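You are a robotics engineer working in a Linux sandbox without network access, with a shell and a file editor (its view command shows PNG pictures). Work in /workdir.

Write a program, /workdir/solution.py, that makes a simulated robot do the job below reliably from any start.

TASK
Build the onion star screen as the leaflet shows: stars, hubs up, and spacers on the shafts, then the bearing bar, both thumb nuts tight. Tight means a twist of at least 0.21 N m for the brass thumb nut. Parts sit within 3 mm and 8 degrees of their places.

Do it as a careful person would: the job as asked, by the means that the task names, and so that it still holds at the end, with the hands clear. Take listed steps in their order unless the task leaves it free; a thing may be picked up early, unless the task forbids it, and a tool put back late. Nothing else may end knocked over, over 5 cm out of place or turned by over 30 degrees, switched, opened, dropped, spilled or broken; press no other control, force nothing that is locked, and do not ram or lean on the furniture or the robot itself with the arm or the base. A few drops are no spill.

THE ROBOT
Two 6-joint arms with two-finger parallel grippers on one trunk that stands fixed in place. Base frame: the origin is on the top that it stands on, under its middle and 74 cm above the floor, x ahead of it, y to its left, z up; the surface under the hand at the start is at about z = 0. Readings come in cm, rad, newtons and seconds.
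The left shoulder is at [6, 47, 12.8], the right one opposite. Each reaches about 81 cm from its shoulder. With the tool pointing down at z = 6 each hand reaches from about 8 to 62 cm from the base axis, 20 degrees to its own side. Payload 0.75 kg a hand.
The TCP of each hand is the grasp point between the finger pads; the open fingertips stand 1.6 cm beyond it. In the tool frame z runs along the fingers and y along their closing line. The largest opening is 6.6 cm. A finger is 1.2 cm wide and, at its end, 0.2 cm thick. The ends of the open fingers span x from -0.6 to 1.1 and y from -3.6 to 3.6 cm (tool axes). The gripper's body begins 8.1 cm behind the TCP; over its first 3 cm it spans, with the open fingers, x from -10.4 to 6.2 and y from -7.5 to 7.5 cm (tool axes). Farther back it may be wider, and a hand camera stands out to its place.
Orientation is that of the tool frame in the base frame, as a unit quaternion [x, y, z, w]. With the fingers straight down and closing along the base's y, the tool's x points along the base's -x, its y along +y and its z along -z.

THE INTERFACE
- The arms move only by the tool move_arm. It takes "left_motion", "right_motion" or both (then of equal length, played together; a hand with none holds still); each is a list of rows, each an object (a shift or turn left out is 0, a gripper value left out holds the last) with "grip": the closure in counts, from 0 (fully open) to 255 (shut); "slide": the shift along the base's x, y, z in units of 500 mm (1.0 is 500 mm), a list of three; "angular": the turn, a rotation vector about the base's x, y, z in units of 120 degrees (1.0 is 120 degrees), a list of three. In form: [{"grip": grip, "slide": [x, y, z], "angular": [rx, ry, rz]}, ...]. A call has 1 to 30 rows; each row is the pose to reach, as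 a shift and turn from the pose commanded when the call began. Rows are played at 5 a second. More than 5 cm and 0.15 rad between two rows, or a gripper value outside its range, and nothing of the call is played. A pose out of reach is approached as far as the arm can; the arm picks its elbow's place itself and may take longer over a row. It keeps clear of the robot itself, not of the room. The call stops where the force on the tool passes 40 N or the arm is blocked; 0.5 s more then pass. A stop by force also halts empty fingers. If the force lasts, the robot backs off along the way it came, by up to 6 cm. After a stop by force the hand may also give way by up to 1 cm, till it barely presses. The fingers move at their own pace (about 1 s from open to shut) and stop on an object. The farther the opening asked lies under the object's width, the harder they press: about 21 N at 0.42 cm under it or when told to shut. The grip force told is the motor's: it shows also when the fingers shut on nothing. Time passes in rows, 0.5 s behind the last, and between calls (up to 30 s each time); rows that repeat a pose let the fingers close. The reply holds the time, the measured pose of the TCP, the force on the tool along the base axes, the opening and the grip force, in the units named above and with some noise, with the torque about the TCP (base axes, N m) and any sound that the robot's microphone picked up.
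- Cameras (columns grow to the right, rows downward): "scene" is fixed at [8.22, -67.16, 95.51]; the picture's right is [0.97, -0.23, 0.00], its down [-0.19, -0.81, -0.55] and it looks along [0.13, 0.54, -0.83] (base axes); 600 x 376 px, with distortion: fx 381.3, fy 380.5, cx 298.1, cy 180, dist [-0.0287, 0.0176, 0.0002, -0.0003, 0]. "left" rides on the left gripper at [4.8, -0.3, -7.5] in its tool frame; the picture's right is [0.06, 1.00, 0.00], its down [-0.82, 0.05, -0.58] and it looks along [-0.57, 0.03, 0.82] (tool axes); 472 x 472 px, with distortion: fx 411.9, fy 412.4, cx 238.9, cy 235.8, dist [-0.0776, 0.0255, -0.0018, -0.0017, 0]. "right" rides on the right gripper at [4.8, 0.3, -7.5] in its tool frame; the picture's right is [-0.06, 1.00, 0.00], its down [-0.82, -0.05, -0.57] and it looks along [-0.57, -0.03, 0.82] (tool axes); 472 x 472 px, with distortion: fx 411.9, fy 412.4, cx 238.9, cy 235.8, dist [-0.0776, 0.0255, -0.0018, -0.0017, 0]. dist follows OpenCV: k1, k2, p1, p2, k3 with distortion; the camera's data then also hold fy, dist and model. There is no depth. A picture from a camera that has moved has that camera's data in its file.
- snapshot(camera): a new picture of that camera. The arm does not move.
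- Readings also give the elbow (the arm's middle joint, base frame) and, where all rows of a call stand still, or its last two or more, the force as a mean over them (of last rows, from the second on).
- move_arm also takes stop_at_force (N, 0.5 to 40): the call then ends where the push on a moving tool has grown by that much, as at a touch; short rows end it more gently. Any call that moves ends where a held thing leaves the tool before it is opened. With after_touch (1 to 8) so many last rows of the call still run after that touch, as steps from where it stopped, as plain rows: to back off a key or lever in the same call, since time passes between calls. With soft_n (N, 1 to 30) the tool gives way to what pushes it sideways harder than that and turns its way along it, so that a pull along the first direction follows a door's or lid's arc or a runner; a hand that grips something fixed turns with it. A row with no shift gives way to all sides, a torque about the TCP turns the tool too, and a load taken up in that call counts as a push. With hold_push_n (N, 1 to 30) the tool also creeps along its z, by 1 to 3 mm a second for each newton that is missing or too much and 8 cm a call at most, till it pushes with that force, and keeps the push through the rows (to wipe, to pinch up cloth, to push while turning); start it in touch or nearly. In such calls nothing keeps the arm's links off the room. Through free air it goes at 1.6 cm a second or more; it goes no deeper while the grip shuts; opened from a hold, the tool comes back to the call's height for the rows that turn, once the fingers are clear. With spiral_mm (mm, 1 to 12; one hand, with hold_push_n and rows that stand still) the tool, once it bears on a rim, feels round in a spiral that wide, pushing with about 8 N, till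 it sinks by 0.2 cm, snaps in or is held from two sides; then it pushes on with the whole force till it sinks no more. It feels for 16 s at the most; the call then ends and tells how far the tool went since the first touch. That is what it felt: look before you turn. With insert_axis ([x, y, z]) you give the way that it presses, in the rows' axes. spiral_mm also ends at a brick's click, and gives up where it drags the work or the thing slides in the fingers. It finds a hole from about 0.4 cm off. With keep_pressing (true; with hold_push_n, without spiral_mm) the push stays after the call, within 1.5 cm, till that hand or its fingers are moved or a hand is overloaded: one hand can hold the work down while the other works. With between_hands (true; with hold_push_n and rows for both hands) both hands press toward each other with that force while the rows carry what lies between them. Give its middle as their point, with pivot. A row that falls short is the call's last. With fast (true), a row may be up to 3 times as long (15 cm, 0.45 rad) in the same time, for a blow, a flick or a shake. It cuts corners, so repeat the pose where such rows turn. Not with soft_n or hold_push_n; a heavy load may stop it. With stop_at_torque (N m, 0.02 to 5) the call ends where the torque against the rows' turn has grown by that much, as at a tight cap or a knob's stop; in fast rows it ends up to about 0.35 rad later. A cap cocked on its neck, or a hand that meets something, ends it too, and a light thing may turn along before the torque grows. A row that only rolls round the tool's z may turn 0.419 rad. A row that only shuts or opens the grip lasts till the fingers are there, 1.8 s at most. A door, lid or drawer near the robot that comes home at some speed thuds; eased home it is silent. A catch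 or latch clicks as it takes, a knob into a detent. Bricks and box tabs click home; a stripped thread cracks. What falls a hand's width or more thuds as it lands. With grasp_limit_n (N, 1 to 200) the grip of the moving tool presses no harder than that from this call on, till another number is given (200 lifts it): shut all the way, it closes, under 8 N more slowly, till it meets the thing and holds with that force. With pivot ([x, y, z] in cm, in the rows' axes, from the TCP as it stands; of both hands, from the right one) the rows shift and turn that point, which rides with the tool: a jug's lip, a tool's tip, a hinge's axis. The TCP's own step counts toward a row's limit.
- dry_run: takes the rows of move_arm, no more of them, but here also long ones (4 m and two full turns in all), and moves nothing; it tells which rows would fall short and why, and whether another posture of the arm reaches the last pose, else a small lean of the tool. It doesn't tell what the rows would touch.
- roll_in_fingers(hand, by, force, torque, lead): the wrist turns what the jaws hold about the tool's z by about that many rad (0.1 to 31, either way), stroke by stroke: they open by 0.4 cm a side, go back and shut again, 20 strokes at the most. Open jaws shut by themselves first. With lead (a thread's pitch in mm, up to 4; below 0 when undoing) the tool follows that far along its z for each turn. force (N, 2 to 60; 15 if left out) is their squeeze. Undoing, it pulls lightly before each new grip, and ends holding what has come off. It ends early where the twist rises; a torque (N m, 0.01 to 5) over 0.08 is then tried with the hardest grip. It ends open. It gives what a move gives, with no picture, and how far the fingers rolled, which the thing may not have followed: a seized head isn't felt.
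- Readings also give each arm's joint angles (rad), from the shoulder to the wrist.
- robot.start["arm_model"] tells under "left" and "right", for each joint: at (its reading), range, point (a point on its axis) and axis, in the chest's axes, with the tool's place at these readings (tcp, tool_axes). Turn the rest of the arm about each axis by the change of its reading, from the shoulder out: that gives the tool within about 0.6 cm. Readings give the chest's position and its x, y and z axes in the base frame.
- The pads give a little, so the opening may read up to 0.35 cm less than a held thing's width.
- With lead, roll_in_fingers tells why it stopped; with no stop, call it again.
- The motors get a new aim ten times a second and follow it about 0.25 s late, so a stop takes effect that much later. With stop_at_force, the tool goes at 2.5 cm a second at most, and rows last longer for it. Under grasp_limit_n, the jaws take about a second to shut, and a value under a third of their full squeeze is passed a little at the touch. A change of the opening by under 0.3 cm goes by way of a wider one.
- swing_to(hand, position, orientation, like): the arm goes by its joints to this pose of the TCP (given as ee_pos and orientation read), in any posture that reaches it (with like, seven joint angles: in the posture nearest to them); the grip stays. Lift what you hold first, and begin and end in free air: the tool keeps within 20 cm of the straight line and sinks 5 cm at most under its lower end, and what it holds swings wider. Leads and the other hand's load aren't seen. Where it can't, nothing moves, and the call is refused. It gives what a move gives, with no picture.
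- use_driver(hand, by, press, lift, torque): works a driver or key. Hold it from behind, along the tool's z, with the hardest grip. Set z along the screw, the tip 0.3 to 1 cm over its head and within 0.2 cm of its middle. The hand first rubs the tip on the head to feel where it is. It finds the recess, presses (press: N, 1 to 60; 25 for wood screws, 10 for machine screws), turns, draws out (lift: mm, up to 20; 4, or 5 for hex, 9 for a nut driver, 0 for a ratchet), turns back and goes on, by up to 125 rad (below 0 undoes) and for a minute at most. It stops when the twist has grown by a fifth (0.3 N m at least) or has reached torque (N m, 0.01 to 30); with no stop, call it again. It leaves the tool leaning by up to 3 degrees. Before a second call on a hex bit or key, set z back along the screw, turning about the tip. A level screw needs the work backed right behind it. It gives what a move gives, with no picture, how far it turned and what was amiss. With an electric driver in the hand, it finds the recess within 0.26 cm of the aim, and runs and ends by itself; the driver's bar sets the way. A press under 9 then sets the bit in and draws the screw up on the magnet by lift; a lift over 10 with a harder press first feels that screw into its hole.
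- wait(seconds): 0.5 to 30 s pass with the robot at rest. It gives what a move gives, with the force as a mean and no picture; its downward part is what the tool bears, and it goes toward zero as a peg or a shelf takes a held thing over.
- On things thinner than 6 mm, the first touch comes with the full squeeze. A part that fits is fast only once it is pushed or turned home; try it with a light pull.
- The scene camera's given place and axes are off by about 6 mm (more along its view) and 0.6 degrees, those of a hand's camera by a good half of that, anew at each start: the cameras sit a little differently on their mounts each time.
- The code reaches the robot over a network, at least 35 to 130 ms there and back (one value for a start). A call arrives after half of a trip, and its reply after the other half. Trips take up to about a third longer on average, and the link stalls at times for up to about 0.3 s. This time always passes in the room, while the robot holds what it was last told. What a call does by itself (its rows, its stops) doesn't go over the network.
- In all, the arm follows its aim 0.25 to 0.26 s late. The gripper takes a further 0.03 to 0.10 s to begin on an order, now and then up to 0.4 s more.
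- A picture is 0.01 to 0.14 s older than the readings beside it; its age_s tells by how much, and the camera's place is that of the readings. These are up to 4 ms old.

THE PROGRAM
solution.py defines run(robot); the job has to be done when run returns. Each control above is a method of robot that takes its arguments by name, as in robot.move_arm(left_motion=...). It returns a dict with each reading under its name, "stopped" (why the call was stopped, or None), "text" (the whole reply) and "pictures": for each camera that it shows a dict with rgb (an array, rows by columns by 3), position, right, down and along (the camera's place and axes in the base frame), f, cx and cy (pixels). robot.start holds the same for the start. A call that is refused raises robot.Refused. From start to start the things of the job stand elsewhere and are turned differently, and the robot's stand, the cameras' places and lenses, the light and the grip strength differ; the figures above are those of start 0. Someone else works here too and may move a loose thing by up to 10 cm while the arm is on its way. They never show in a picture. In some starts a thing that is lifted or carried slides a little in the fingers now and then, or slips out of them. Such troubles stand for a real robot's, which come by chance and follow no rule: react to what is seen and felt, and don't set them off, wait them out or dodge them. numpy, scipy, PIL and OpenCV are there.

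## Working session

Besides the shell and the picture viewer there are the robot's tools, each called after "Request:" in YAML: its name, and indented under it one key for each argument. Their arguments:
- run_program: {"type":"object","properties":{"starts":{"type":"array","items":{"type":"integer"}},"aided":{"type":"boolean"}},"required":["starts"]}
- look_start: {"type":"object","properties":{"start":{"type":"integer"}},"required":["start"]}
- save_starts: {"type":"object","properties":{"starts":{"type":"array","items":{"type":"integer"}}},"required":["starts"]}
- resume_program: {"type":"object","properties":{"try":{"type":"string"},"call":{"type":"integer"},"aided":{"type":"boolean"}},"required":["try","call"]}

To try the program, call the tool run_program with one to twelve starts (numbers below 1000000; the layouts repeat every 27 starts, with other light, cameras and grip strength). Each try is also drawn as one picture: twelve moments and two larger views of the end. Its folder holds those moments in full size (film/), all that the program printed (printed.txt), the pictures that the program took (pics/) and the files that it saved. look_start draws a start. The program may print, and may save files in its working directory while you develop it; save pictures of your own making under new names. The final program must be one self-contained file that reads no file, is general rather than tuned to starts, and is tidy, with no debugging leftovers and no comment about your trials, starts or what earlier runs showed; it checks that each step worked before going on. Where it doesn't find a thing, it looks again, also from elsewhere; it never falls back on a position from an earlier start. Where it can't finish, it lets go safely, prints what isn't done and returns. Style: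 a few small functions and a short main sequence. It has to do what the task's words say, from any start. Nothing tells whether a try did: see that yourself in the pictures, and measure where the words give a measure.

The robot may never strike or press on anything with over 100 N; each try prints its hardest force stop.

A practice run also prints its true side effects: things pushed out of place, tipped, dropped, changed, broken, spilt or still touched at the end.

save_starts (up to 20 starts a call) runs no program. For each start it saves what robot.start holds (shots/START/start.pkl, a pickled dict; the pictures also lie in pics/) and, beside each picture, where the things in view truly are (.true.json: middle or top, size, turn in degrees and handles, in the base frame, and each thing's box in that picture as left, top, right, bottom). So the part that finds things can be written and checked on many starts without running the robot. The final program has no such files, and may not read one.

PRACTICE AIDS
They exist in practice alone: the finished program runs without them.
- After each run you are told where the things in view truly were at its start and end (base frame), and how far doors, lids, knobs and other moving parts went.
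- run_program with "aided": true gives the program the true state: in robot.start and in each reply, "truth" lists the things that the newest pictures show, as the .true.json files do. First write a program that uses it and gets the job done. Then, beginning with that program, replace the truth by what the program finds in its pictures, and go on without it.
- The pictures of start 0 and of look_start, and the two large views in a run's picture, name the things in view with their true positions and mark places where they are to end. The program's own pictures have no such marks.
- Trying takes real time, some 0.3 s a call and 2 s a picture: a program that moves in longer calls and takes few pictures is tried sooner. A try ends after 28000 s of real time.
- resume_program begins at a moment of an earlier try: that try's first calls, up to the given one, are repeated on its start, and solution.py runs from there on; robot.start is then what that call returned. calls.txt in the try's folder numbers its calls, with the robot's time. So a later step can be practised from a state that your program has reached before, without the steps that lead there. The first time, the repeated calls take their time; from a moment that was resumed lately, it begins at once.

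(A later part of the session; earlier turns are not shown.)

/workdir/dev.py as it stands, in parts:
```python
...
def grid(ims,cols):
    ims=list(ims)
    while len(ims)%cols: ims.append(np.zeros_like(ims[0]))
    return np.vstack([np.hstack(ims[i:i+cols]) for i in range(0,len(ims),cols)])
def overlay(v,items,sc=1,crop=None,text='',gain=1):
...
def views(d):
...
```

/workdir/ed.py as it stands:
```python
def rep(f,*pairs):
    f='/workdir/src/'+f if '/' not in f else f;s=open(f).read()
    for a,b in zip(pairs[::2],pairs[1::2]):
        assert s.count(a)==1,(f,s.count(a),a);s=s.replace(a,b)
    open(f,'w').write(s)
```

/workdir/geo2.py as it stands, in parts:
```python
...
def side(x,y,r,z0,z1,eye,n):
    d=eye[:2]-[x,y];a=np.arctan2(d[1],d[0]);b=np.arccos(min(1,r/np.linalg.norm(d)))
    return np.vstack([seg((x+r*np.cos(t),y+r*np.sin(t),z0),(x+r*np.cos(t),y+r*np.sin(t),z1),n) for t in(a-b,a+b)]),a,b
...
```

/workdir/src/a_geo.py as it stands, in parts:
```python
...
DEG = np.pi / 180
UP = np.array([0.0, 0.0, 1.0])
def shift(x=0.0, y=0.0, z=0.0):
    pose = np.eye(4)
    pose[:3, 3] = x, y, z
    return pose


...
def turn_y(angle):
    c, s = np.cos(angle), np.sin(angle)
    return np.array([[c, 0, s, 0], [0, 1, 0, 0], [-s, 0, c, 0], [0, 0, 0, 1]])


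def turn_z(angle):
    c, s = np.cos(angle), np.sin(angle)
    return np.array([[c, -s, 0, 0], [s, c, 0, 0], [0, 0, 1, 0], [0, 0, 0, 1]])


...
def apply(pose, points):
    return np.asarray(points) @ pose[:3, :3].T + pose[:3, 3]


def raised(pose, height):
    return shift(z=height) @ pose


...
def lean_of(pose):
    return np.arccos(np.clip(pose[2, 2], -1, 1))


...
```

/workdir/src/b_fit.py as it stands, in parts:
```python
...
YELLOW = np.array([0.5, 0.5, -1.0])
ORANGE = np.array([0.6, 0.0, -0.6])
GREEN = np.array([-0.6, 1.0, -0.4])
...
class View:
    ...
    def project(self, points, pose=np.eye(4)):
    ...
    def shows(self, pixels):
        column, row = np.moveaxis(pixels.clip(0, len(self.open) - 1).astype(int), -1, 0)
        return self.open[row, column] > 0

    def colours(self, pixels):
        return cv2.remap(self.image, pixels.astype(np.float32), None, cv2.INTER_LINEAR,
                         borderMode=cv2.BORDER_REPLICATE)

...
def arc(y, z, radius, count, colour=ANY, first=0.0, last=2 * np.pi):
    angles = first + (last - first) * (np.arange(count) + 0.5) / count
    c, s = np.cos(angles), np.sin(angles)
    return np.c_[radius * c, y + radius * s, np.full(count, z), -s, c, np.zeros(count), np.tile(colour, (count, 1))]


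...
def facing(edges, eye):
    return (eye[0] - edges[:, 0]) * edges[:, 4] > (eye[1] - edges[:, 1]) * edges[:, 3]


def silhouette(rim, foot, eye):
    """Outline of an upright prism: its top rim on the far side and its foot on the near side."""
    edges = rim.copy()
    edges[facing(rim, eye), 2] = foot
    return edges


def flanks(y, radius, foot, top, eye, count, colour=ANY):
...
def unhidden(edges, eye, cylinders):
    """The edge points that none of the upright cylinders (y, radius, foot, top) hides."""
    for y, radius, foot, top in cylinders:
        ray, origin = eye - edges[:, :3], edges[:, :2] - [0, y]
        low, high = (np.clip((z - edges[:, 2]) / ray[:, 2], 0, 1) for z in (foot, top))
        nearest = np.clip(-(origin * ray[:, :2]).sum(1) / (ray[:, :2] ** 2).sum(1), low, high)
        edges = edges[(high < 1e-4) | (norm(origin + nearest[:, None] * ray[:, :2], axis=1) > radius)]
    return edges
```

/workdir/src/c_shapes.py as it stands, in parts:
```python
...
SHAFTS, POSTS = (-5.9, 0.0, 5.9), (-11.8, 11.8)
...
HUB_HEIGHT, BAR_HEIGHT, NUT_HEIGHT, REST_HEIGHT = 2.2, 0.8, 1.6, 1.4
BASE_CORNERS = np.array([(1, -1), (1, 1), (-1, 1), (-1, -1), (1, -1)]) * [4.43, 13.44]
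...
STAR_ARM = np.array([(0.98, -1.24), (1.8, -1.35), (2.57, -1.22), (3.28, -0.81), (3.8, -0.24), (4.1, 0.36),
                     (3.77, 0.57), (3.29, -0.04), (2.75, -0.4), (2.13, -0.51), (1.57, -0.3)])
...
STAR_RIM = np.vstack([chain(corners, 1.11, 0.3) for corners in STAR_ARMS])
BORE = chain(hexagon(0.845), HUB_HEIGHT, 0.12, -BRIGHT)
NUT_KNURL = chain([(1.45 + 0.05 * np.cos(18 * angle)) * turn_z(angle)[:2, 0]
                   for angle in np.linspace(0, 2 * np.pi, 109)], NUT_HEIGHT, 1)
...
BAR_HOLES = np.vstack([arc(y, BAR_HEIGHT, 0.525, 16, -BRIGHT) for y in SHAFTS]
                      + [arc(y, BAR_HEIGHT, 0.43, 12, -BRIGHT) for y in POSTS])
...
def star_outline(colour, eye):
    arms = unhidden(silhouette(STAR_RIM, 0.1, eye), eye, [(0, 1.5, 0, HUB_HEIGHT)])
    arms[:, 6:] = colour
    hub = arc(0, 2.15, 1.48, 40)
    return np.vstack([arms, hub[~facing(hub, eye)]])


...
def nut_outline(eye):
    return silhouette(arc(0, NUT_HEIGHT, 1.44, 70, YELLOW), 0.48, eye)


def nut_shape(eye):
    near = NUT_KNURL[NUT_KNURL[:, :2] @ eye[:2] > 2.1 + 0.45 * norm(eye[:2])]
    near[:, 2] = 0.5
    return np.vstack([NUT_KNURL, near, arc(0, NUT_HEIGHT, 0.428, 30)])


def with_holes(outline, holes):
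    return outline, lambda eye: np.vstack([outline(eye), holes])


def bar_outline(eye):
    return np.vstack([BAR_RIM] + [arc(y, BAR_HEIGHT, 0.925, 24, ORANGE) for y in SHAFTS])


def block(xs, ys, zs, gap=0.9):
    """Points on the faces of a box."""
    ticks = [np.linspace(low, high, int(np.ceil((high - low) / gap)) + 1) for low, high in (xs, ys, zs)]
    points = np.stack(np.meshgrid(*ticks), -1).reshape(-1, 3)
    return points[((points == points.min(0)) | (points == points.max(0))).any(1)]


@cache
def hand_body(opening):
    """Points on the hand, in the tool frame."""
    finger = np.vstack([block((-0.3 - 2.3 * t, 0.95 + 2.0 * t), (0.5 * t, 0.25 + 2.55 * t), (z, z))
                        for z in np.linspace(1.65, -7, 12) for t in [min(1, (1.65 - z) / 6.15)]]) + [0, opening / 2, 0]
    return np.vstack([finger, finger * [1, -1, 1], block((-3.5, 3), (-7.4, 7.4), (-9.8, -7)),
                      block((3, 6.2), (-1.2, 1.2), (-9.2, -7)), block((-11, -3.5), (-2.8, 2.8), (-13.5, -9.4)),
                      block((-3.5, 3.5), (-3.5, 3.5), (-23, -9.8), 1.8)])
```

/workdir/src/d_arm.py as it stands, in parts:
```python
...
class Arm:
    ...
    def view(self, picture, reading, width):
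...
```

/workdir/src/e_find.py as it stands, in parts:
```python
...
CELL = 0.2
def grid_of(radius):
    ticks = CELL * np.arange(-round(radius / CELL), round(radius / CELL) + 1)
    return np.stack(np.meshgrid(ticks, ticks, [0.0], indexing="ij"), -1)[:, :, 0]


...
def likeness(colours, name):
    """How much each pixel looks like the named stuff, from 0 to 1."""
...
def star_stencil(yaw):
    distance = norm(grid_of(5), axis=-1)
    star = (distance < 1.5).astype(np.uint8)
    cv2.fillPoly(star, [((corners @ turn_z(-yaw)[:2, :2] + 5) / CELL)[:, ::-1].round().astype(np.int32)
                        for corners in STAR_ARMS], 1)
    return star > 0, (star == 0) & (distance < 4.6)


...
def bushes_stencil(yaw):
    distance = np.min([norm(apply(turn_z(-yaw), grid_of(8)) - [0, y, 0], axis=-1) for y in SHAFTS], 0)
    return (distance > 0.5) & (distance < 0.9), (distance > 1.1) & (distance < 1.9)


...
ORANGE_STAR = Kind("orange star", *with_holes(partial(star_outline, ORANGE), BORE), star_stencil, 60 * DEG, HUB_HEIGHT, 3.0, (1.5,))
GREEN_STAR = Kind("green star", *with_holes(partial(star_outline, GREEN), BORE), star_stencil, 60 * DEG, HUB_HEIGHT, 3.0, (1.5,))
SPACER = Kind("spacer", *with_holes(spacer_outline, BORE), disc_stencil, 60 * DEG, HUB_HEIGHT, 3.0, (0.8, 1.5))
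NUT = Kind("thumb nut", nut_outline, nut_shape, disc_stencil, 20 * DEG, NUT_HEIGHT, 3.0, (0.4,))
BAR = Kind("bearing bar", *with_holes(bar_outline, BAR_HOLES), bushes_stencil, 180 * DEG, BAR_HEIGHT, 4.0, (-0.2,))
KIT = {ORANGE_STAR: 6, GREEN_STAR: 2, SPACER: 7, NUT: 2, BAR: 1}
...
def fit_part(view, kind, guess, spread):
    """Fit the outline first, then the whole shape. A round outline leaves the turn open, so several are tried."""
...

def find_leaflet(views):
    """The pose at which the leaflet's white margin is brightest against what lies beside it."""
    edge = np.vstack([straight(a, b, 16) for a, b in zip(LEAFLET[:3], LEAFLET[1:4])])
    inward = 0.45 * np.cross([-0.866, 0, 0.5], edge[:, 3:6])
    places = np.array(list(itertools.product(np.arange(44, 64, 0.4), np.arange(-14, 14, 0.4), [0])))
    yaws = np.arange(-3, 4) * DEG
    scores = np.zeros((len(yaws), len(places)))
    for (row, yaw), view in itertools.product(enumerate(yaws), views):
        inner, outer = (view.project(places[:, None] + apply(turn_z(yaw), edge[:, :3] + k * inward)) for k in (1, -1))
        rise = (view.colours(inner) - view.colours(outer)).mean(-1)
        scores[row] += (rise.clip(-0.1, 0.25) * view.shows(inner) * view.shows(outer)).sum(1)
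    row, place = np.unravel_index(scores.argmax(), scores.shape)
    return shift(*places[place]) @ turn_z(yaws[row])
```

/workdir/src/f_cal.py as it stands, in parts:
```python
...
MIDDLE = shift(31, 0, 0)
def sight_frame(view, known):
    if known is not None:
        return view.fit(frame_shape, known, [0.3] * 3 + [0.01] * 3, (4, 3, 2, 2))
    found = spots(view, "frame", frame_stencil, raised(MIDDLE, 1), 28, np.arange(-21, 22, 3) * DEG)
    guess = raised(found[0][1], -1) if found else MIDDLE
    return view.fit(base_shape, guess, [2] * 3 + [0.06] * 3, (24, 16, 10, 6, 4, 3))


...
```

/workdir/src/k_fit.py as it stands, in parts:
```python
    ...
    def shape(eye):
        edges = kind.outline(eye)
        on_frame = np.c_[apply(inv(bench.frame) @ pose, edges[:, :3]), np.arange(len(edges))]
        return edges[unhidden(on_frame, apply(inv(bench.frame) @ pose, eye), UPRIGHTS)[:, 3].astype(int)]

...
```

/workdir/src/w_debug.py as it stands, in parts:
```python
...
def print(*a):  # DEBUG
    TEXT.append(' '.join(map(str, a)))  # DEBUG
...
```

View /workdir/view/a.png

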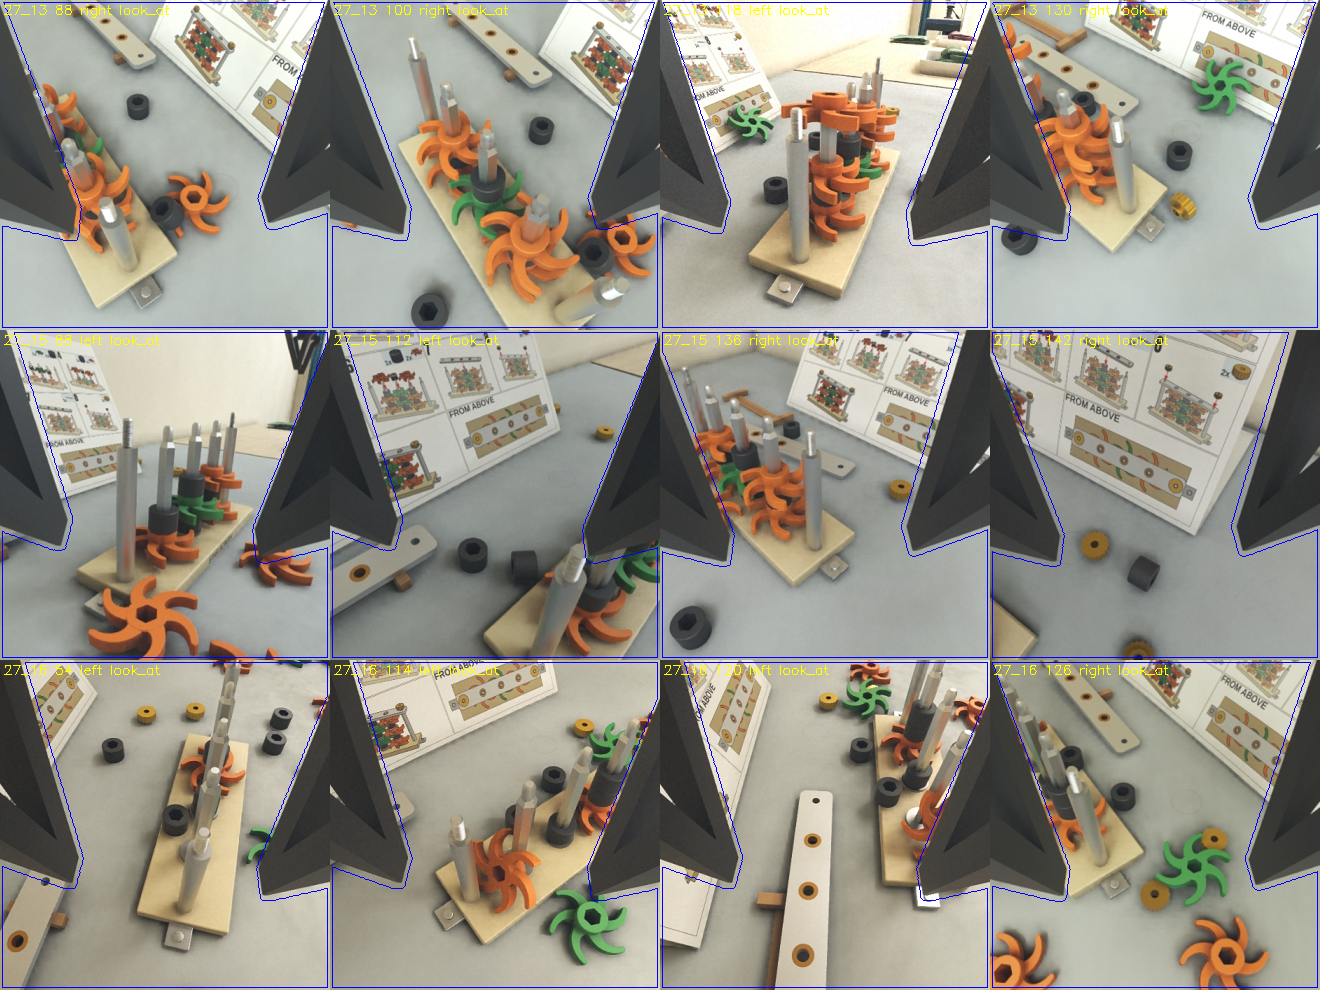

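```bash
cd /workdir && cat > /tmp/e1.py <<'EOF'
from ed import rep
rep('b_fit.py', '''    """Outline of an upright prism: its top rim on the far side and its foot on the near side."""
    edges = rim.copy()
    edges[facing(rim, eye), 2] = foot
    return edges
''', '''    """The stretches of a prism's top rim and of its foot that border on what lies behind it."""
    near, top = facing(rim, eye), rim[0, 2]
    return np.vstack([at_level(rim[near != (eye[2] > top)], top, eye), at_level(rim[near == (eye[2] > foot)], foot, eye)])


def on_end(edges, foot, eye):
    """Edges that a prism has on both ends, on the end that the eye sees."""
    level = np.clip(eye[2], foot, edges[0, 2])
    return at_level(edges, level, eye) if abs(eye[2] - level) > 0.2 * norm(eye) else edges[:0]
''', '''def silhouette(''', '''def at_level(edges, z, eye):
    moved = edges.copy()
    moved[:, 2] = z
    moved[:, 3:6] *= 1 if eye[2] > z else -1
    return moved


def silhouette(''',
'''        low, high = (np.clip((z - edges[:, 2]) / ray[:, 2], 0, 1) for z in (foot, top))''',
'''        low, high = np.sort([np.clip((z - edges[:, 2]) / ray[:, 2], 0, 1) for z in (foot, top)], 0)''')
rep('c_shapes.py', '''    arms = unhidden(silhouette(STAR_RIM, 0.1, eye), eye, [(0, 1.5, 0, HUB_HEIGHT)])
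    arms[:, 6:] = colour
    hub = arc(0, 2.15, 1.48, 40)
    return np.vstack([arms, hub[~facing(hub, eye)]])''', '''    arms = unhidden(silhouette(STAR_RIM, 0.1, eye), eye, [(0, 1.5, 0, HUB_HEIGHT)])
    arms[:, 6:] = colour
    hub = arc(0, 2.15, 1.48, 40)
    return np.vstack([arms, hub[~facing(hub, eye) & (eye[2] > 0)]])''',
'''    return silhouette(arc(0, NUT_HEIGHT, 1.44, 70, YELLOW), 0.48, eye)


def nut_shape(eye):
    near = NUT_KNURL[NUT_KNURL[:, :2] @ eye[:2] > 2.1 + 0.45 * norm(eye[:2])]
    near[:, 2] = 0.5
    return np.vstack([NUT_KNURL, near, arc(0, NUT_HEIGHT, 0.428, 30)])


def with_holes(outline, holes):
    return outline, lambda eye: np.vstack([outline(eye), holes])
''', '''    return silhouette(arc(0, NUT_HEIGHT, 1.44, 70, YELLOW), 0.48, eye)


def nut_shape(eye):
    """From above, the knurl and the hole show; from the side and from below, the boss under the knurled band as well."""
    hole = on_end(arc(0, NUT_HEIGHT, 0.428, 30), 0.0, eye)
    if eye[2] > 0.5 * norm(eye):
        near = NUT_KNURL[NUT_KNURL[:, :2] @ eye[:2] > 2.1 + 0.45 * norm(eye[:2])]
        return np.vstack([NUT_KNURL, at_level(near, 0.5, eye), hole])
    boss = unhidden(arc(0, 0.0, 0.78, 40), eye, [(0, 1.45, 0.48, NUT_HEIGHT), (0, 0.72, 0.02, 0.48)])
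    return np.vstack([nut_outline(eye), flanks(0, 1.48, 0.55, 1.55, eye, 8, YELLOW), boss, hole])


def with_holes(outline, holes):
    return outline, lambda eye: np.vstack([outline(eye), on_end(holes, 0.0, eye)])
''')
EOF
PYTHONPATH=. python /tmp/e1.py
cat > t11.py <<'EOF'
from dev import *
def solid_of(kind):
    g=grid_of(8 if kind is BAR else 5);d=norm(g,axis=-1)
    layers={NUT:[(d<0.78,0,.48),(d<1.45,.48,1.6)],SPACER:[(d<1.5,0,2.2)],BAR:[(bushes_stencil(0)[0],.7,.9)]}.get(kind) or [(star_stencil(0.0)[0],0,1.1),(d<1.5,1.1,2.2)]
    return np.vstack([g[m]+z*UP for m,a,b in layers for z in np.linspace(a+.1,b-.1,round((b-a)/CELL))])-kind.height/2*UP
SOL={k:solid_of(k) for k in KIT}
def shadow(solid,ray,yaw):
    points=apply(turn_z(yaw),solid)
    cells=((points-points[:,2:]*ray/ray[2])[:,:2]/CELL).round().astype(int)
    size=abs(cells).max()+7
    inside=np.zeros((2*size+1,)*2,np.uint8);inside[tuple((cells+size).T)]=1
    gap=cv2.distanceTransform(1-inside,cv2.DIST_L2,3)
    return gap==0,(gap>1)&(gap<5)
def fallen(view,kind,places,verbose=False):
    ray=(places[0]-view.camera)[:3,3];guesses=[]
    leans=[0] if kind is BAR else range(0,91 if kind is SPACER else 181,30)
    spins=(0,15,30,45) if kind.stencil is star_stencil else (0,5,10) if kind is BAR else (0,)
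    for lean,spin in itertools.product(leans,spins):
        turn=turn_y(lean*DEG)@turn_z(spin*DEG);stencil=cache(partial(shadow,apply(turn,SOL[kind]),ray))
        for yaws in np.split(np.arange(0,360,15)*DEG,3):
            found=[s for place in places for s in spots(view,kind.name,stencil,place,7 if kind is BAR else 3,yaws,)[:1]]
            if found:
                score,spot=max(found,key=lambda s:s[0]);guesses.append((score,spot@turn@shift(z=-kind.height/2)))
    guesses.sort(key=lambda g:-g[0]);out=[]
    for score,g in guesses[:10]:
        fit=fit_part(view,kind,g,[1,1,1,.3,.3,.3]);out.append((fit.support,score,fit.pose))
        if verbose: print('   %.2f lean0 %3.0f -> %.2f lean %3.0f'%(score,lean_of(g)/DEG,fit.support,lean_of(fit.pose)/DEG),apply(fit.pose,kind.height/2*UP).round(1))
    return sorted(out,key=lambda o:-o[0])
CASES=[('27_13',88,SPACER,[38.4,-10.7,1.9],32),('27_13',130,GREEN_STAR,[53.3,-11.1,2.4],145),('27_13',118,ORANGE_STAR,[32.5,4.7,13.4],7),('27_13',124,BAR,[43.8,10.4,.4],0),('27_13',130,NUT,[35.9,-17.1,1.4],90),
('27_15',88,ORANGE_STAR,[27.9,9.1,1.2],174),('27_15',112,SPACER,[39.1,.2,1.5],90),('27_15',118,ORANGE_STAR,[26.4,-5.7,1.2],174),('27_15',130,BAR,[43.3,2.4,.4],0),('27_16',54,SPACER,[35.4,6.9,2.5],0),('27_16',60,GREEN_STAR,[23.9,7.1,1.8],10),
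('27_16',90,SPACER,[23.3,-1.8,1.5],90),('27_16',96,GREEN_STAR,[38.1,-12.8,1.3],170),('27_16',114,ORANGE_STAR,[31.6,12.3,4.4],124),('27_16',120,BAR,[44.6,19.3,1.8],6),('20_1',141,NUT,[19.7,-4.2,.8],180),('20_1',159,NUT,[19.7,-4.2,.8],180)]
def spots(view, name, stencil, around, radius, yaws):
    size=len(stencil(yaws[0])[0])//2*CELL;grid = grid_of(radius+size)
    pixels = view.project(grid, around)
    evidence = ((2 * likeness(view.colours(pixels), name) - 1) * view.shows(pixels)).astype(np.float32)
    scores = []
    for yaw in yaws:
        inside, surround = stencil(yaw)
        kernel = (inside / inside.sum() - surround / surround.sum()) / 2
        scores.append(cv2.filter2D(evidence, -1, kernel.astype(np.float32), borderType=cv2.BORDER_CONSTANT))
    best, turn = np.max(scores, 0)*(abs(grid).max(-1)<radius), np.argmax(scores, 0)
    peaks = zip(*np.nonzero((best == ndimage.maximum_filter(best, 21)) & (best > 0.2)))
    return [(best[at], around @ shift(*grid[at]) @ turn_z(yaws[turn[at]])) for at in sorted(peaks, key=lambda at: -best[at])]
if __name__=='__main__':
    ims=[];VS={}
    for d,n,kind,c,lean in CASES:
        V=VS[d]=VS.get(d) or views(d)
        for m in range(n,n+(1 if d=='20_1' else 3)):
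            v=V[m-1]
            if not v.shows(v.project(np.array(c,float))): continue
            t=time.time();o=fallen(v,kind,[shift(*c)@shift(.5,-.5,.5)],len(sys.argv)>1)
            if not o: print(d,m,kind.name,'none');continue
            s,sc,p=o[0];print(d,m,kind.name[:6],'dist %.0f'%norm(v.camera[:3,3]-c),'sup %.2f score %.2f lean %.0f (%d)'%(s,sc,lean_of(p)/DEG,lean),(apply(p,kind.height/2*UP)-c).round(1),'%.1fs'%(time.time()-t))
            cr=int(min(470,{BAR:30,NUT:5,SPACER:5}.get(kind,10)*412/norm(v.camera[:3,3]-c)));ims.append(cv2.resize(overlay(v,[(kind.shape,p)],220/cr,cr,'%s %d'%(d,m),1.3),(220,220)))
    cv2.imwrite('view/a.png',grid(ims,7))
EOF
export OMP_NUM_THREADS=1; python t11.py
```

```text
27_13 88 spacer dist 30 sup 0.84 score 0.80 lean 32 (32) [ 0.8  0.6 -0.4] 0.5s
27_13 89 spacer dist 30 sup 0.67 score 0.76 lean 15 (32) [ 0.6  0.7 -0.8] 0.5s
27_13 90 spacer dist 29 sup 0.84 score 0.72 lean 33 (32) [ 0.8  0.6 -0.3] 0.5s
27_13 130 green  dist 41 sup 0.86 score 0.81 lean 145 (145) [ 0.9  0.6 -0.1] 1.2s
27_13 132 green  dist 41 sup 0.87 score 0.78 lean 142 (145) [ 0.9  0.6 -0.1] 1.2s
27_13 118 orange dist 25 sup 0.55 score 0.60 lean 8 (7) [0.1 1.4 0.3] 2.2s
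27_13 119 orange dist 24 sup 0.71 score 0.62 lean 8 (7) [0.2 0.7 0. ] 2.3s
27_13 120 orange dist 25 sup 0.77 score 0.46 lean 7 (7) [ 0.9  0.9 -0. ] 2.0s
27_13 124 bearin dist 31 sup 0.97 score 0.50 lean 1 (0) [ 0.6  0.6 -0.1] 0.4s
27_13 125 bearin dist 31 sup 0.97 score 0.97 lean 0 (0) [ 0.6  0.5 -0.2] 0.3s
27_13 126 bearin dist 32 sup 0.97 score 0.49 lean 2 (0) [ 0.6  0.5 -0.1] 0.3s
27_13 130 thumb  dist 30 sup 0.82 score 0.94 lean 90 (90) [ 1.   0.6 -0.5] 0.5s
27_13 131 thumb  dist 29 sup 0.84 score 0.76 lean 94 (90) [ 0.8  0.6 -0.5] 0.5s
27_13 132 thumb  dist 31 sup 0.87 score 0.92 lean 93 (90) [ 1.1  0.4 -0.7] 0.6s
27_15 88 orange dist 23 sup 0.84 score 0.72 lean 174 (174) [-0.6 -0.1  0.2] 1.2s
27_15 89 orange dist 24 sup 0.84 score 0.82 lean 174 (174) [-0.8 -0.2  0.2] 1.4s
27_15 90 orange dist 22 sup 0.83 score 0.77 lean 174 (174) [-0.6 -0.1  0.2] 1.3s
27_15 112 spacer dist 29 sup 0.51 score 0.57 lean 81 (90) [-1.7  0.8  1.5] 0.5s
27_15 113 spacer dist 29 sup 0.56 score 0.57 lean 82 (90) [-1.   0.7  0.9] 0.5s
27_15 114 spacer dist 30 sup 0.84 score 0.55 lean 91 (90) [-0.6 -0.4 -0.1] 0.5s
27_15 118 orange dist 33 sup 0.89 score 0.53 lean 174 (174) [-0.8 -0.3  0.4] 1.2s
27_15 119 orange dist 35 sup 0.68 score 0.61 lean 174 (174) [-0.7 -0.3  0.1] 1.2s
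27_15 120 orange dist 29 sup 0.87 score 0.50 lean 175 (174) [-0.8 -0.2  0.5] 1.0s
27_15 130 bearin dist 32 sup 0.95 score 0.44 lean 3 (0) [-0.6 -0.2 -0. ] 0.3s
27_15 131 bearin dist 32 sup 0.96 score 0.43 lean 1 (0) [-0.6 -0.2  0. ] 0.3s
27_15 132 bearin dist 32 sup 0.95 score 0.52 lean 3 (0) [-0.6 -0.2  0. ] 0.3s
27_16 54 spacer dist 32 sup 0.92 score 0.71 lean 1 (0) [-0.1 -0.1 -0.4] 0.5s
27_16 55 spacer dist 31 sup 0.66 score 0.62 lean 73 (0) [-0.3 -0.4 -0.6] 0.4s
27_16 56 spacer dist 32 sup 0.88 score 0.60 lean 1 (0) [-0.2 -0.  -0.3] 0.5s
27_16 60 green  dist 29 sup 0.67 score 0.70 lean 10 (10) [-0.3 -0.1 -0.4] 1.1s
27_16 61 green  dist 28 sup 0.93 score 0.72 lean 10 (10) [-0.2  0.1  0.1] 1.1s
27_16 62 green  dist 32 sup 0.88 score 0.68 lean 11 (10) [-0.2  0.1 -0. ] 1.1s
27_16 90 spacer dist 38 sup 0.80 score 0.62 lean 49 (90) [-0.3  1.2  0.5] 0.5s
27_16 91 spacer dist 28 sup 0.52 score 0.59 lean 91 (90) [ 0.5  0.2 -1.1] 0.6s
27_16 92 spacer dist 41 sup 0.97 score 0.88 lean 90 (90) [0.4 0.7 0.6] 0.8s
27_16 96 green  dist 29 sup 0.92 score 0.77 lean 170 (170) [-0.3  0.1  0.3] 1.5s
27_16 97 green  dist 29 sup 0.88 score 0.75 lean 170 (170) [-0.2  0.2  0.3] 1.1s
27_16 98 green  dist 30 sup 0.90 score 0.81 lean 171 (170) [-0.3  0.1  0.3] 1.1s
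27_16 114 orange dist 27 sup 0.81 score 0.62 lean 124 (124) [-0.2  0.1 -0. ] 1.1s
27_16 115 orange dist 27 sup 0.74 score 0.70 lean 124 (124) [-0.2  0.1  0. ] 1.2s
27_16 116 orange dist 28 sup 0.80 score 0.70 lean 124 (124) [-0.2  0.1  0.1] 1.1s
27_16 120 bearin dist 29 sup 0.97 score 0.42 lean 6 (6) [-0.2  0.1  0.1] 0.4s
27_16 121 bearin dist 31 sup 0.98 score 0.70 lean 6 (6) [-0.2  0.1 -0. ] 0.4s
27_16 122 bearin dist 29 sup 0.97 score 0.68 lean 7 (6) [-0.2  0.1  0. ] 0.4s
20_1 141 thumb  dist 35 sup 0.81 score 0.85 lean 2 (180) [-0.1  0.1 -0.7] 0.7s
20_1 159 thumb  dist 29 sup 0.78 score 0.69 lean 24 (180) [-1.7  0.5 -2.2] 0.6s
```

View /workdir/view/a.png

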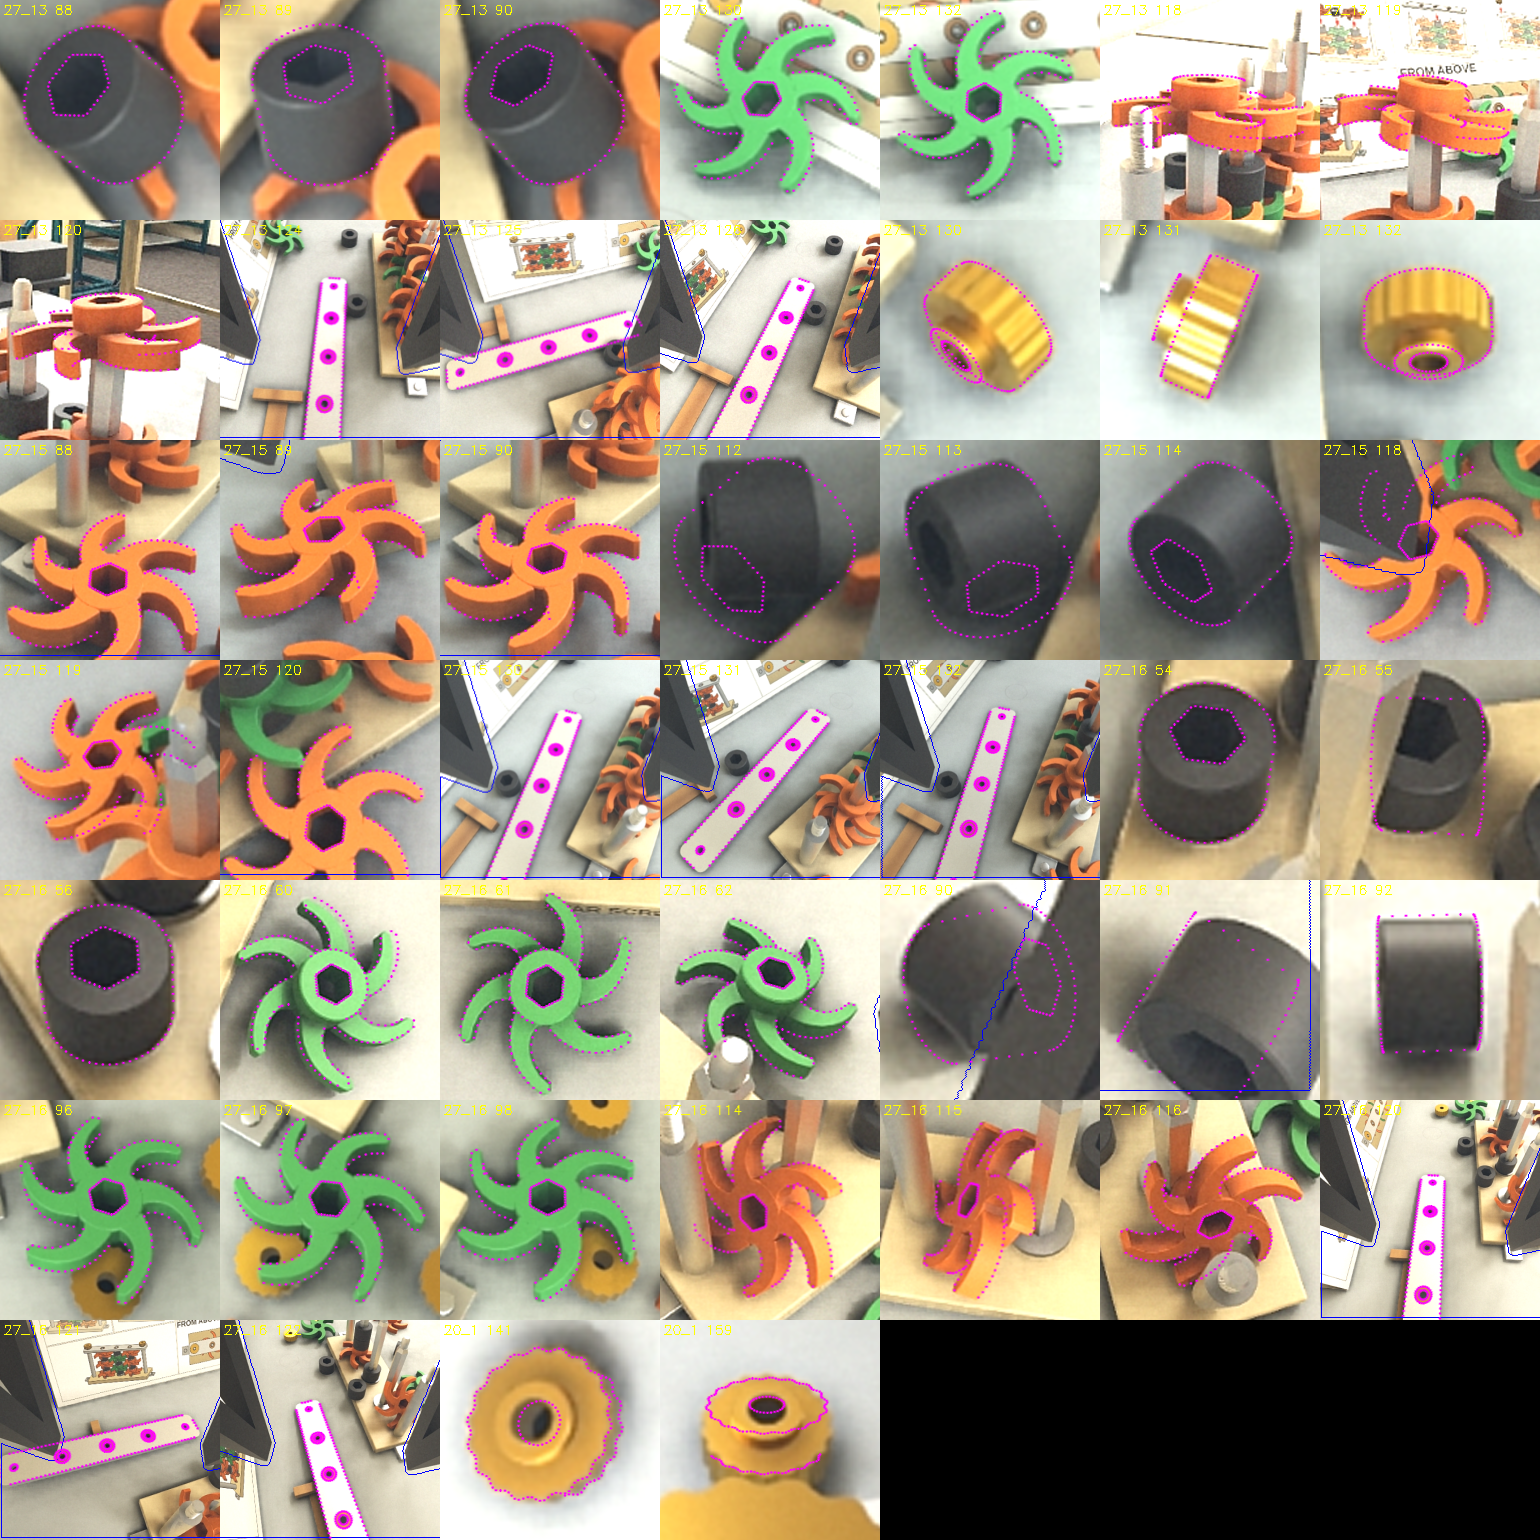

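```bash
cd /workdir && cat > /tmp/e2.py <<'EOF'
from ed import rep
rep('c_shapes.py', '''    """From above, the knurl and the hole show; from the side and from below, the boss under the knurled band as well."""
    hole = on_end(arc(0, NUT_HEIGHT, 0.428, 30), 0.0, eye)
    if eye[2] > 0.5 * norm(eye):
        near = NUT_KNURL[NUT_KNURL[:, :2] @ eye[:2] > 2.1 + 0.45 * norm(eye[:2])]
        return np.vstack([NUT_KNURL, at_level(near, 0.5, eye), hole])
    boss = unhidden(arc(0, 0.0, 0.78, 40), eye, [(0, 1.45, 0.48, NUT_HEIGHT), (0, 0.72, 0.02, 0.48)])
    return np.vstack([nut_outline(eye), flanks(0, 1.48, 0.55, 1.55, eye, 8, YELLOW), boss, hole])
''', '''    """The knurled band, the hole, and the boss under the band."""
    if abs(eye[2]) > 0.5 * norm(eye):
        seen, far = (NUT_HEIGHT, 0.5) if eye[2] > 0 else (0.5, NUT_HEIGHT)
        side = NUT_KNURL[NUT_KNURL[:, :2] @ eye[:2] > 2.1 + 0.45 * norm(eye[:2])]
        band = [at_level(NUT_KNURL, seen, eye), at_level(side, far, eye)]
    else:
        band = [nut_outline(eye), flanks(0, 1.48, 0.55, 1.55, eye, 8, YELLOW)]
    boss = unhidden(arc(0, 0.0, 0.78, 40), eye, [(0, 1.45, 0.48, NUT_HEIGHT), (0, 0.72, 0.02, 0.48)])
    return np.vstack(band + [boss, on_end(arc(0, NUT_HEIGHT, 0.428, 30), 0.0, eye)])
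''', '''@cache
def hand_body''', '''def drum(radius, foot, top, gap, bore=0.0):
    """Points that fill a cylinder."""
    return np.vstack([arc(0, z, ring, int(2 * np.pi * ring / gap) + 1)[:, :3] for ring in np.arange(radius, bore, -gap)
                      for z in np.linspace(foot, top, int((top - foot) / gap / 2) + 2)])


def star_solid():
    arm = np.array([(x, y, z) for x, y, z in np.mgrid[1:4.2:0.15, -1.4:0.6:0.15, 0.1:1.1:0.3].reshape(3, -1).T
                    if cv2.pointPolygonTest(STAR_ARM.astype(np.float32), (x, y), True) > 0.03])
    return np.vstack([apply(turn_z(k * np.pi / 3), arm) for k in range(6)] + [drum(1.4, 0.1, 2.1, 0.15)])


@cache
def hand_body''')
s=open('src/e_find.py').read()
a=s.index('def spots(');b=s.index('def find_leaflet')
s=s[:a]+'''def shadow(solid, ray):
    """A kernel that weighs what a solid hides of a level plane, seen along the ray, against the margin round that."""
    cells = ((solid - solid[:, 2:] * ray / ray[2])[:, :2] / CELL).round().astype(int)
    size = abs(cells).max() + 7
    free = np.ones((2 * size + 1, 2 * size + 1), np.uint8)
    free[tuple(cells.T + size)] = 0
    gap = cv2.distanceTransform(free, cv2.DIST_L2, 3)
    inside, margin = gap == 0, (gap > 1) & (gap < 7)
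    return (inside / inside.sum() - margin / margin.sum()).astype(np.float32) / 2


def spots(view, name, solid, around, radius, yaws):
    """Poses round a place, best first, at which a solid of the named stuff seems to be; each with its score."""
    grid = grid_of(radius + abs(solid).max() + 1)
    pixels = view.project(grid + around)
    evidence = ((2 * likeness(view.colours(pixels), name) - 1) * view.shows(pixels)).astype(np.float32)
    kernels = [shadow(apply(turn_z(yaw), solid), around - view.camera[:3, 3]) for yaw in yaws]
    scores = [cv2.filter2D(evidence, -1, kernel, borderType=cv2.BORDER_CONSTANT) for kernel in kernels]
    best, turn = np.max(scores, 0) * (abs(grid).max(-1) < radius), np.argmax(scores, 0)
    peaks = zip(*np.nonzero((best == ndimage.maximum_filter(best, 21)) & (best > 0.2)))
    return [(best[at], shift(*around + grid[at]) @ turn_z(yaws[turn[at]])) for at in sorted(peaks, key=lambda at: -best[at])]


@dataclass(eq=False)
class Kind:
    """A sort of part. Its solid is what shows its colour, its bulk the room that it needs. It looks the same
    after a turn by its period, and the fingertips hold it across its width at one of its grip heights."""
    name: str
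    outline: object
    shape: object
    solid: np.ndarray
    bulk: np.ndarray
    period: float = 60 * DEG
    height: float = HUB_HEIGHT
    width: float = 3.0
    grip_heights: tuple = (1.5,)

    @property
    def middle(self):
        return self.height / 2 * UP

    @property
    def overturned(self):
        return shift(z=self.height) @ turn_y(np.pi)


STAR_BULK = np.vstack([drum(4.1, 0, 1.15, 0.4), drum(1.5, 0, HUB_HEIGHT, 0.4)])
BUSHES = np.vstack([drum(0.85, BAR_HEIGHT, BAR_HEIGHT, 0.1, 0.5) + [0, y, 0] for y in SHAFTS])
ORANGE_STAR = Kind("orange star", *with_holes(partial(star_outline, ORANGE), BORE), star_solid(), STAR_BULK)
GREEN_STAR = Kind("green star", *with_holes(partial(star_outline, GREEN), BORE), star_solid(), STAR_BULK)
SPACER = Kind("spacer", *with_holes(spacer_outline, BORE), drum(1.4, 0.1, 2.1, 0.15), drum(1.5, 0, HUB_HEIGHT, 0.4),
              grip_heights=(0.8, 1.5))
NUT = Kind("thumb nut", nut_outline, nut_shape, np.vstack([drum(0.7, 0.1, 0.4, 0.15), drum(1.35, 0.6, 1.5, 0.15)]),
           drum(1.5, 0, NUT_HEIGHT, 0.4), 20 * DEG, NUT_HEIGHT, grip_heights=(0.4,))
BAR = Kind("bearing bar", *with_holes(bar_outline, BAR_HOLES), BUSHES, block((-2, 2), (-13.5, 13.5), (0, BAR_HEIGHT), 0.5),
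           180 * DEG, BAR_HEIGHT, 4.0, (-0.2, 0.15))
STARS, ROUND = (ORANGE_STAR, GREEN_STAR), (SPACER, NUT)
KIT = {ORANGE_STAR: 6, GREEN_STAR: 2, SPACER: 7, NUT: 2, BAR: 1}


@dataclass(eq=False)
class Part:
    """A fallen part is one that doesn't stand upright on the table."""
    kind: Kind
    pose: np.ndarray
    support: float = 1.0
    fallen: bool = False

    @property
    def middle(self):
        return apply(self.pose, self.kind.middle)

    def distance(self, other):
        return norm(self.middle - other.middle)


def fit_part(view, kind, guess, spread):
    """Fit the outline first, then the whole shape. A round outline leaves the turn open, so several are tried."""
    turns = kind.period * np.array([0, 0.25, -0.25, 0.5] if kind in ROUND else [0])
    scale = view.picture["f"] / norm((view.camera - guess)[:3, 3])
    reaches = [max(2, round(scale * span)) for span in (1.3, 0.7, 0.35, 0.2, 0.1, 0.05)]
    rough = view.fit(kind.outline, guess, spread[:5] + [0.002] if kind in ROUND else spread, reaches[:4]).pose
    fits = [view.fit(kind.shape, rough @ turn_z(turn), spread, reaches[3:]) for turn in turns]
    return max(fits, key=lambda fit: fit.support)


def patches(view, kind, level):
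    """The scores and poses of what looks like a part of the kind with its middle at that level."""
    height, slope = view.camera[2, 3] - level, -view.camera[2, 2]
    if height < 6 or slope < 0.3:
        return []
    yaws = [0.0] if kind in ROUND else np.arange(0, kind.period - 0.01, 5 * DEG)
    return spots(view, kind.name, kind.solid - kind.middle, apply(view.camera, height / slope * UP), 0.75 * height + 3, yaws)


def find_standing(view, kind):
    """The parts of a kind that stand on the table. A nut looks much the same when it is upside down."""
    parts, spread = [], [1, 1, 0.2, 0.004, 0.004, 0.3]
    for score, spot in patches(view, kind, kind.middle[2] + REST_HEIGHT * (kind is BAR)):
        if score > 0.4:
            guess = spot @ shift(*-kind.middle)
            fit = upright = fit_part(view, kind, guess, spread)
            if kind is NUT:
                overturned = fit_part(view, kind, guess @ kind.overturned, spread)
                fit = overturned if overturned.support > upright.support + 0.03 else upright
            DET.append((kind.name, score, upright.support, fit.pose, overturned.support if kind is NUT else 0))  # DEBUG
            parts += [Part(kind, fit.pose, fit.support * score, fit is not upright)] * bool(fit.support > 0.65)
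    return parts
DET = []  # DEBUG


def find_fallen(view, kind, place):
    """The part that lies any way up with its middle near a place, or None."""
    leans = {BAR: [0], SPACER: range(0, 91, 30)}.get(kind, range(0, 181, 30))
    spins = [0] if kind in ROUND else (0, 5, 10) if kind is BAR else (0, 15, 30, 45)
    guesses = []
    for lean, spin, yaw in itertools.product(leans, spins, range(0, 360, 30)):
        turn = turn_y(lean * DEG) @ turn_z(spin * DEG) @ shift(*-kind.middle)
        if lean % 180 or yaw * DEG < kind.period - 0.01:
            found = spots(view, kind.name, apply(turn, kind.solid), place, 2.5, [yaw * DEG, (yaw + 15) * DEG])
            guesses += [(score, spot @ turn) for score, spot in found if score > 0.35]
    guesses.sort(key=lambda guess: -guess[0])
    fits = [fit_part(view, kind, guess, [1, 1, 1, 0.3, 0.3, 0.3]) for _, guess in guesses[:40 if kind in ROUND else 12]]
    for fit in sorted(fits, key=lambda fit: -fit.support)[:1]:
        FAL.append((fit.support, view.shows(view.project(kind.solid, fit.pose)).mean(), fit.pose))  # DEBUG
        if fit.support > 0.68 and view.shows(view.project(kind.solid, fit.pose)).mean() > 0.9:
            return Part(kind, fit.pose, 0.0, True)
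    return None
FAL = []  # DEBUG


'''+s[b:]
open('src/e_find.py','w').write(s)
rep('f_cal.py','''frame_stencil, raised(MIDDLE, 1), 28,''','''BASE_PLATE, apply(MIDDLE, UP), 15,''')
rep('c_shapes.py','''def drum(''','''BASE_PLATE = block(*BASE_CORNERS[[3, 1]].T, (0, 0), 0.13)


def drum(''')
EOF
PYTHONPATH=. python /tmp/e2.py; cat t9.py; cat t8.py
```

```text
from dev import *
def recal(d):
    V=views(d);arms=list(V.arms.values());shots=[]
    for i in list(range(8))+list(range(15,23)):
        v=V[i];shots.append((v.arm,v))
    for a in arms: a.errors=np.zeros(18)
    SUP.clear();F=calibrate(arms,shots);return F,arms,shots
if __name__=='__main__':
    F,arms,shots=recal(sys.argv[1]);print(np.array(SUP)[:,0].reshape(-1,16).round(2))
    for a in arms: print(a.errors)
    ims=[]
    for a,s in shots:
        v=a.view(s.picture,s.reading,s.width);f=sight_frame(v,F);ims.append(overlay(v,[(frame_shape,f.pose)],0.8,text='%.2f'%f.support));print(brief(inv(F)@f.pose),round(f.support,2))
    cv2.imwrite('view/a.png',grid(ims,4))
from dev import *
def bench_of(k):
    RB.start=pickle.load(open('shots/0/start.pkl','rb'));arms=[Arm(RB,s) for s in SH];T=truth(k)
    g=lambda n:[t for t in T if n in t['name']]
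    x,y=max(itertools.product((32.5,27.5),(-6,4)),key=lambda y:min(norm(np.maximum(abs(np.subtract(t['centre'][:2],y))-[4.43,13.44],0))-(4.1 if 'star' in t['name'] else 1.5) for t in T))
    b=Bench(arms,shift(x,y),shift(x+21.5,y))
    rng=np.random.default_rng(k);st=g('cleaning star');col=list(rng.permutation(len(st)))
    for i,t in enumerate(st): b.loose.append(Part(GREEN_STAR if col[i]<2 else ORANGE_STAR,shift(*t['centre'][:2])@turn_z(rng.uniform(0,1))))
    for n,kind in (('spacer',SPACER),('nut',NUT)):
        for t in g(n): b.loose.append(Part(kind,shift(*t['centre'][:2])@turn_z(rng.uniform(0,1))))
    t=g('bearing')[0];b.loose.append(Part(BAR,shift(*t['centre'][:2],1.4)@turn_z(([v for k,v in t.items() if 'turn' in k or 'yaw' in k][0]+90)*DEG)))
    b.rests = [b.loose[-1].pose @ shift(0, y, -REST_HEIGHT) for y in (-8.5, 8.5)]
    return b
if __name__=='__main__':
  for k in map(int,sys.argv[1:]):
    b=bench_of(k);o=[]
    if b.missing(): o.append('missing %s'%[m.name for m in b.missing()])
    for s in seats_of(b.frame):
        while 1:
            try: p=choose(b,s)
            except Trouble: o.append('NONE %s %s'%(s.kind.name,[q.pose[:2,3] for q in b.loose if q.kind is s.kind]));break
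            c,pose=placing(p.arm,b.relief(p.part),p.seat,p.hold);b.loose.remove(p.part)
            if p.seat is not s and s.kind is not NUT or p.cost>5: o.append('%s%s c%.0f%s'%(s.kind.name[:3],p.part.pose[:2,3].round(),p.cost,'' if p.seat is s else ' via'))
            (b.fitted if p.seat is s else b.loose).append(Part(s.kind,pose))
            if p.seat is s: break
    print(k,*o)
```

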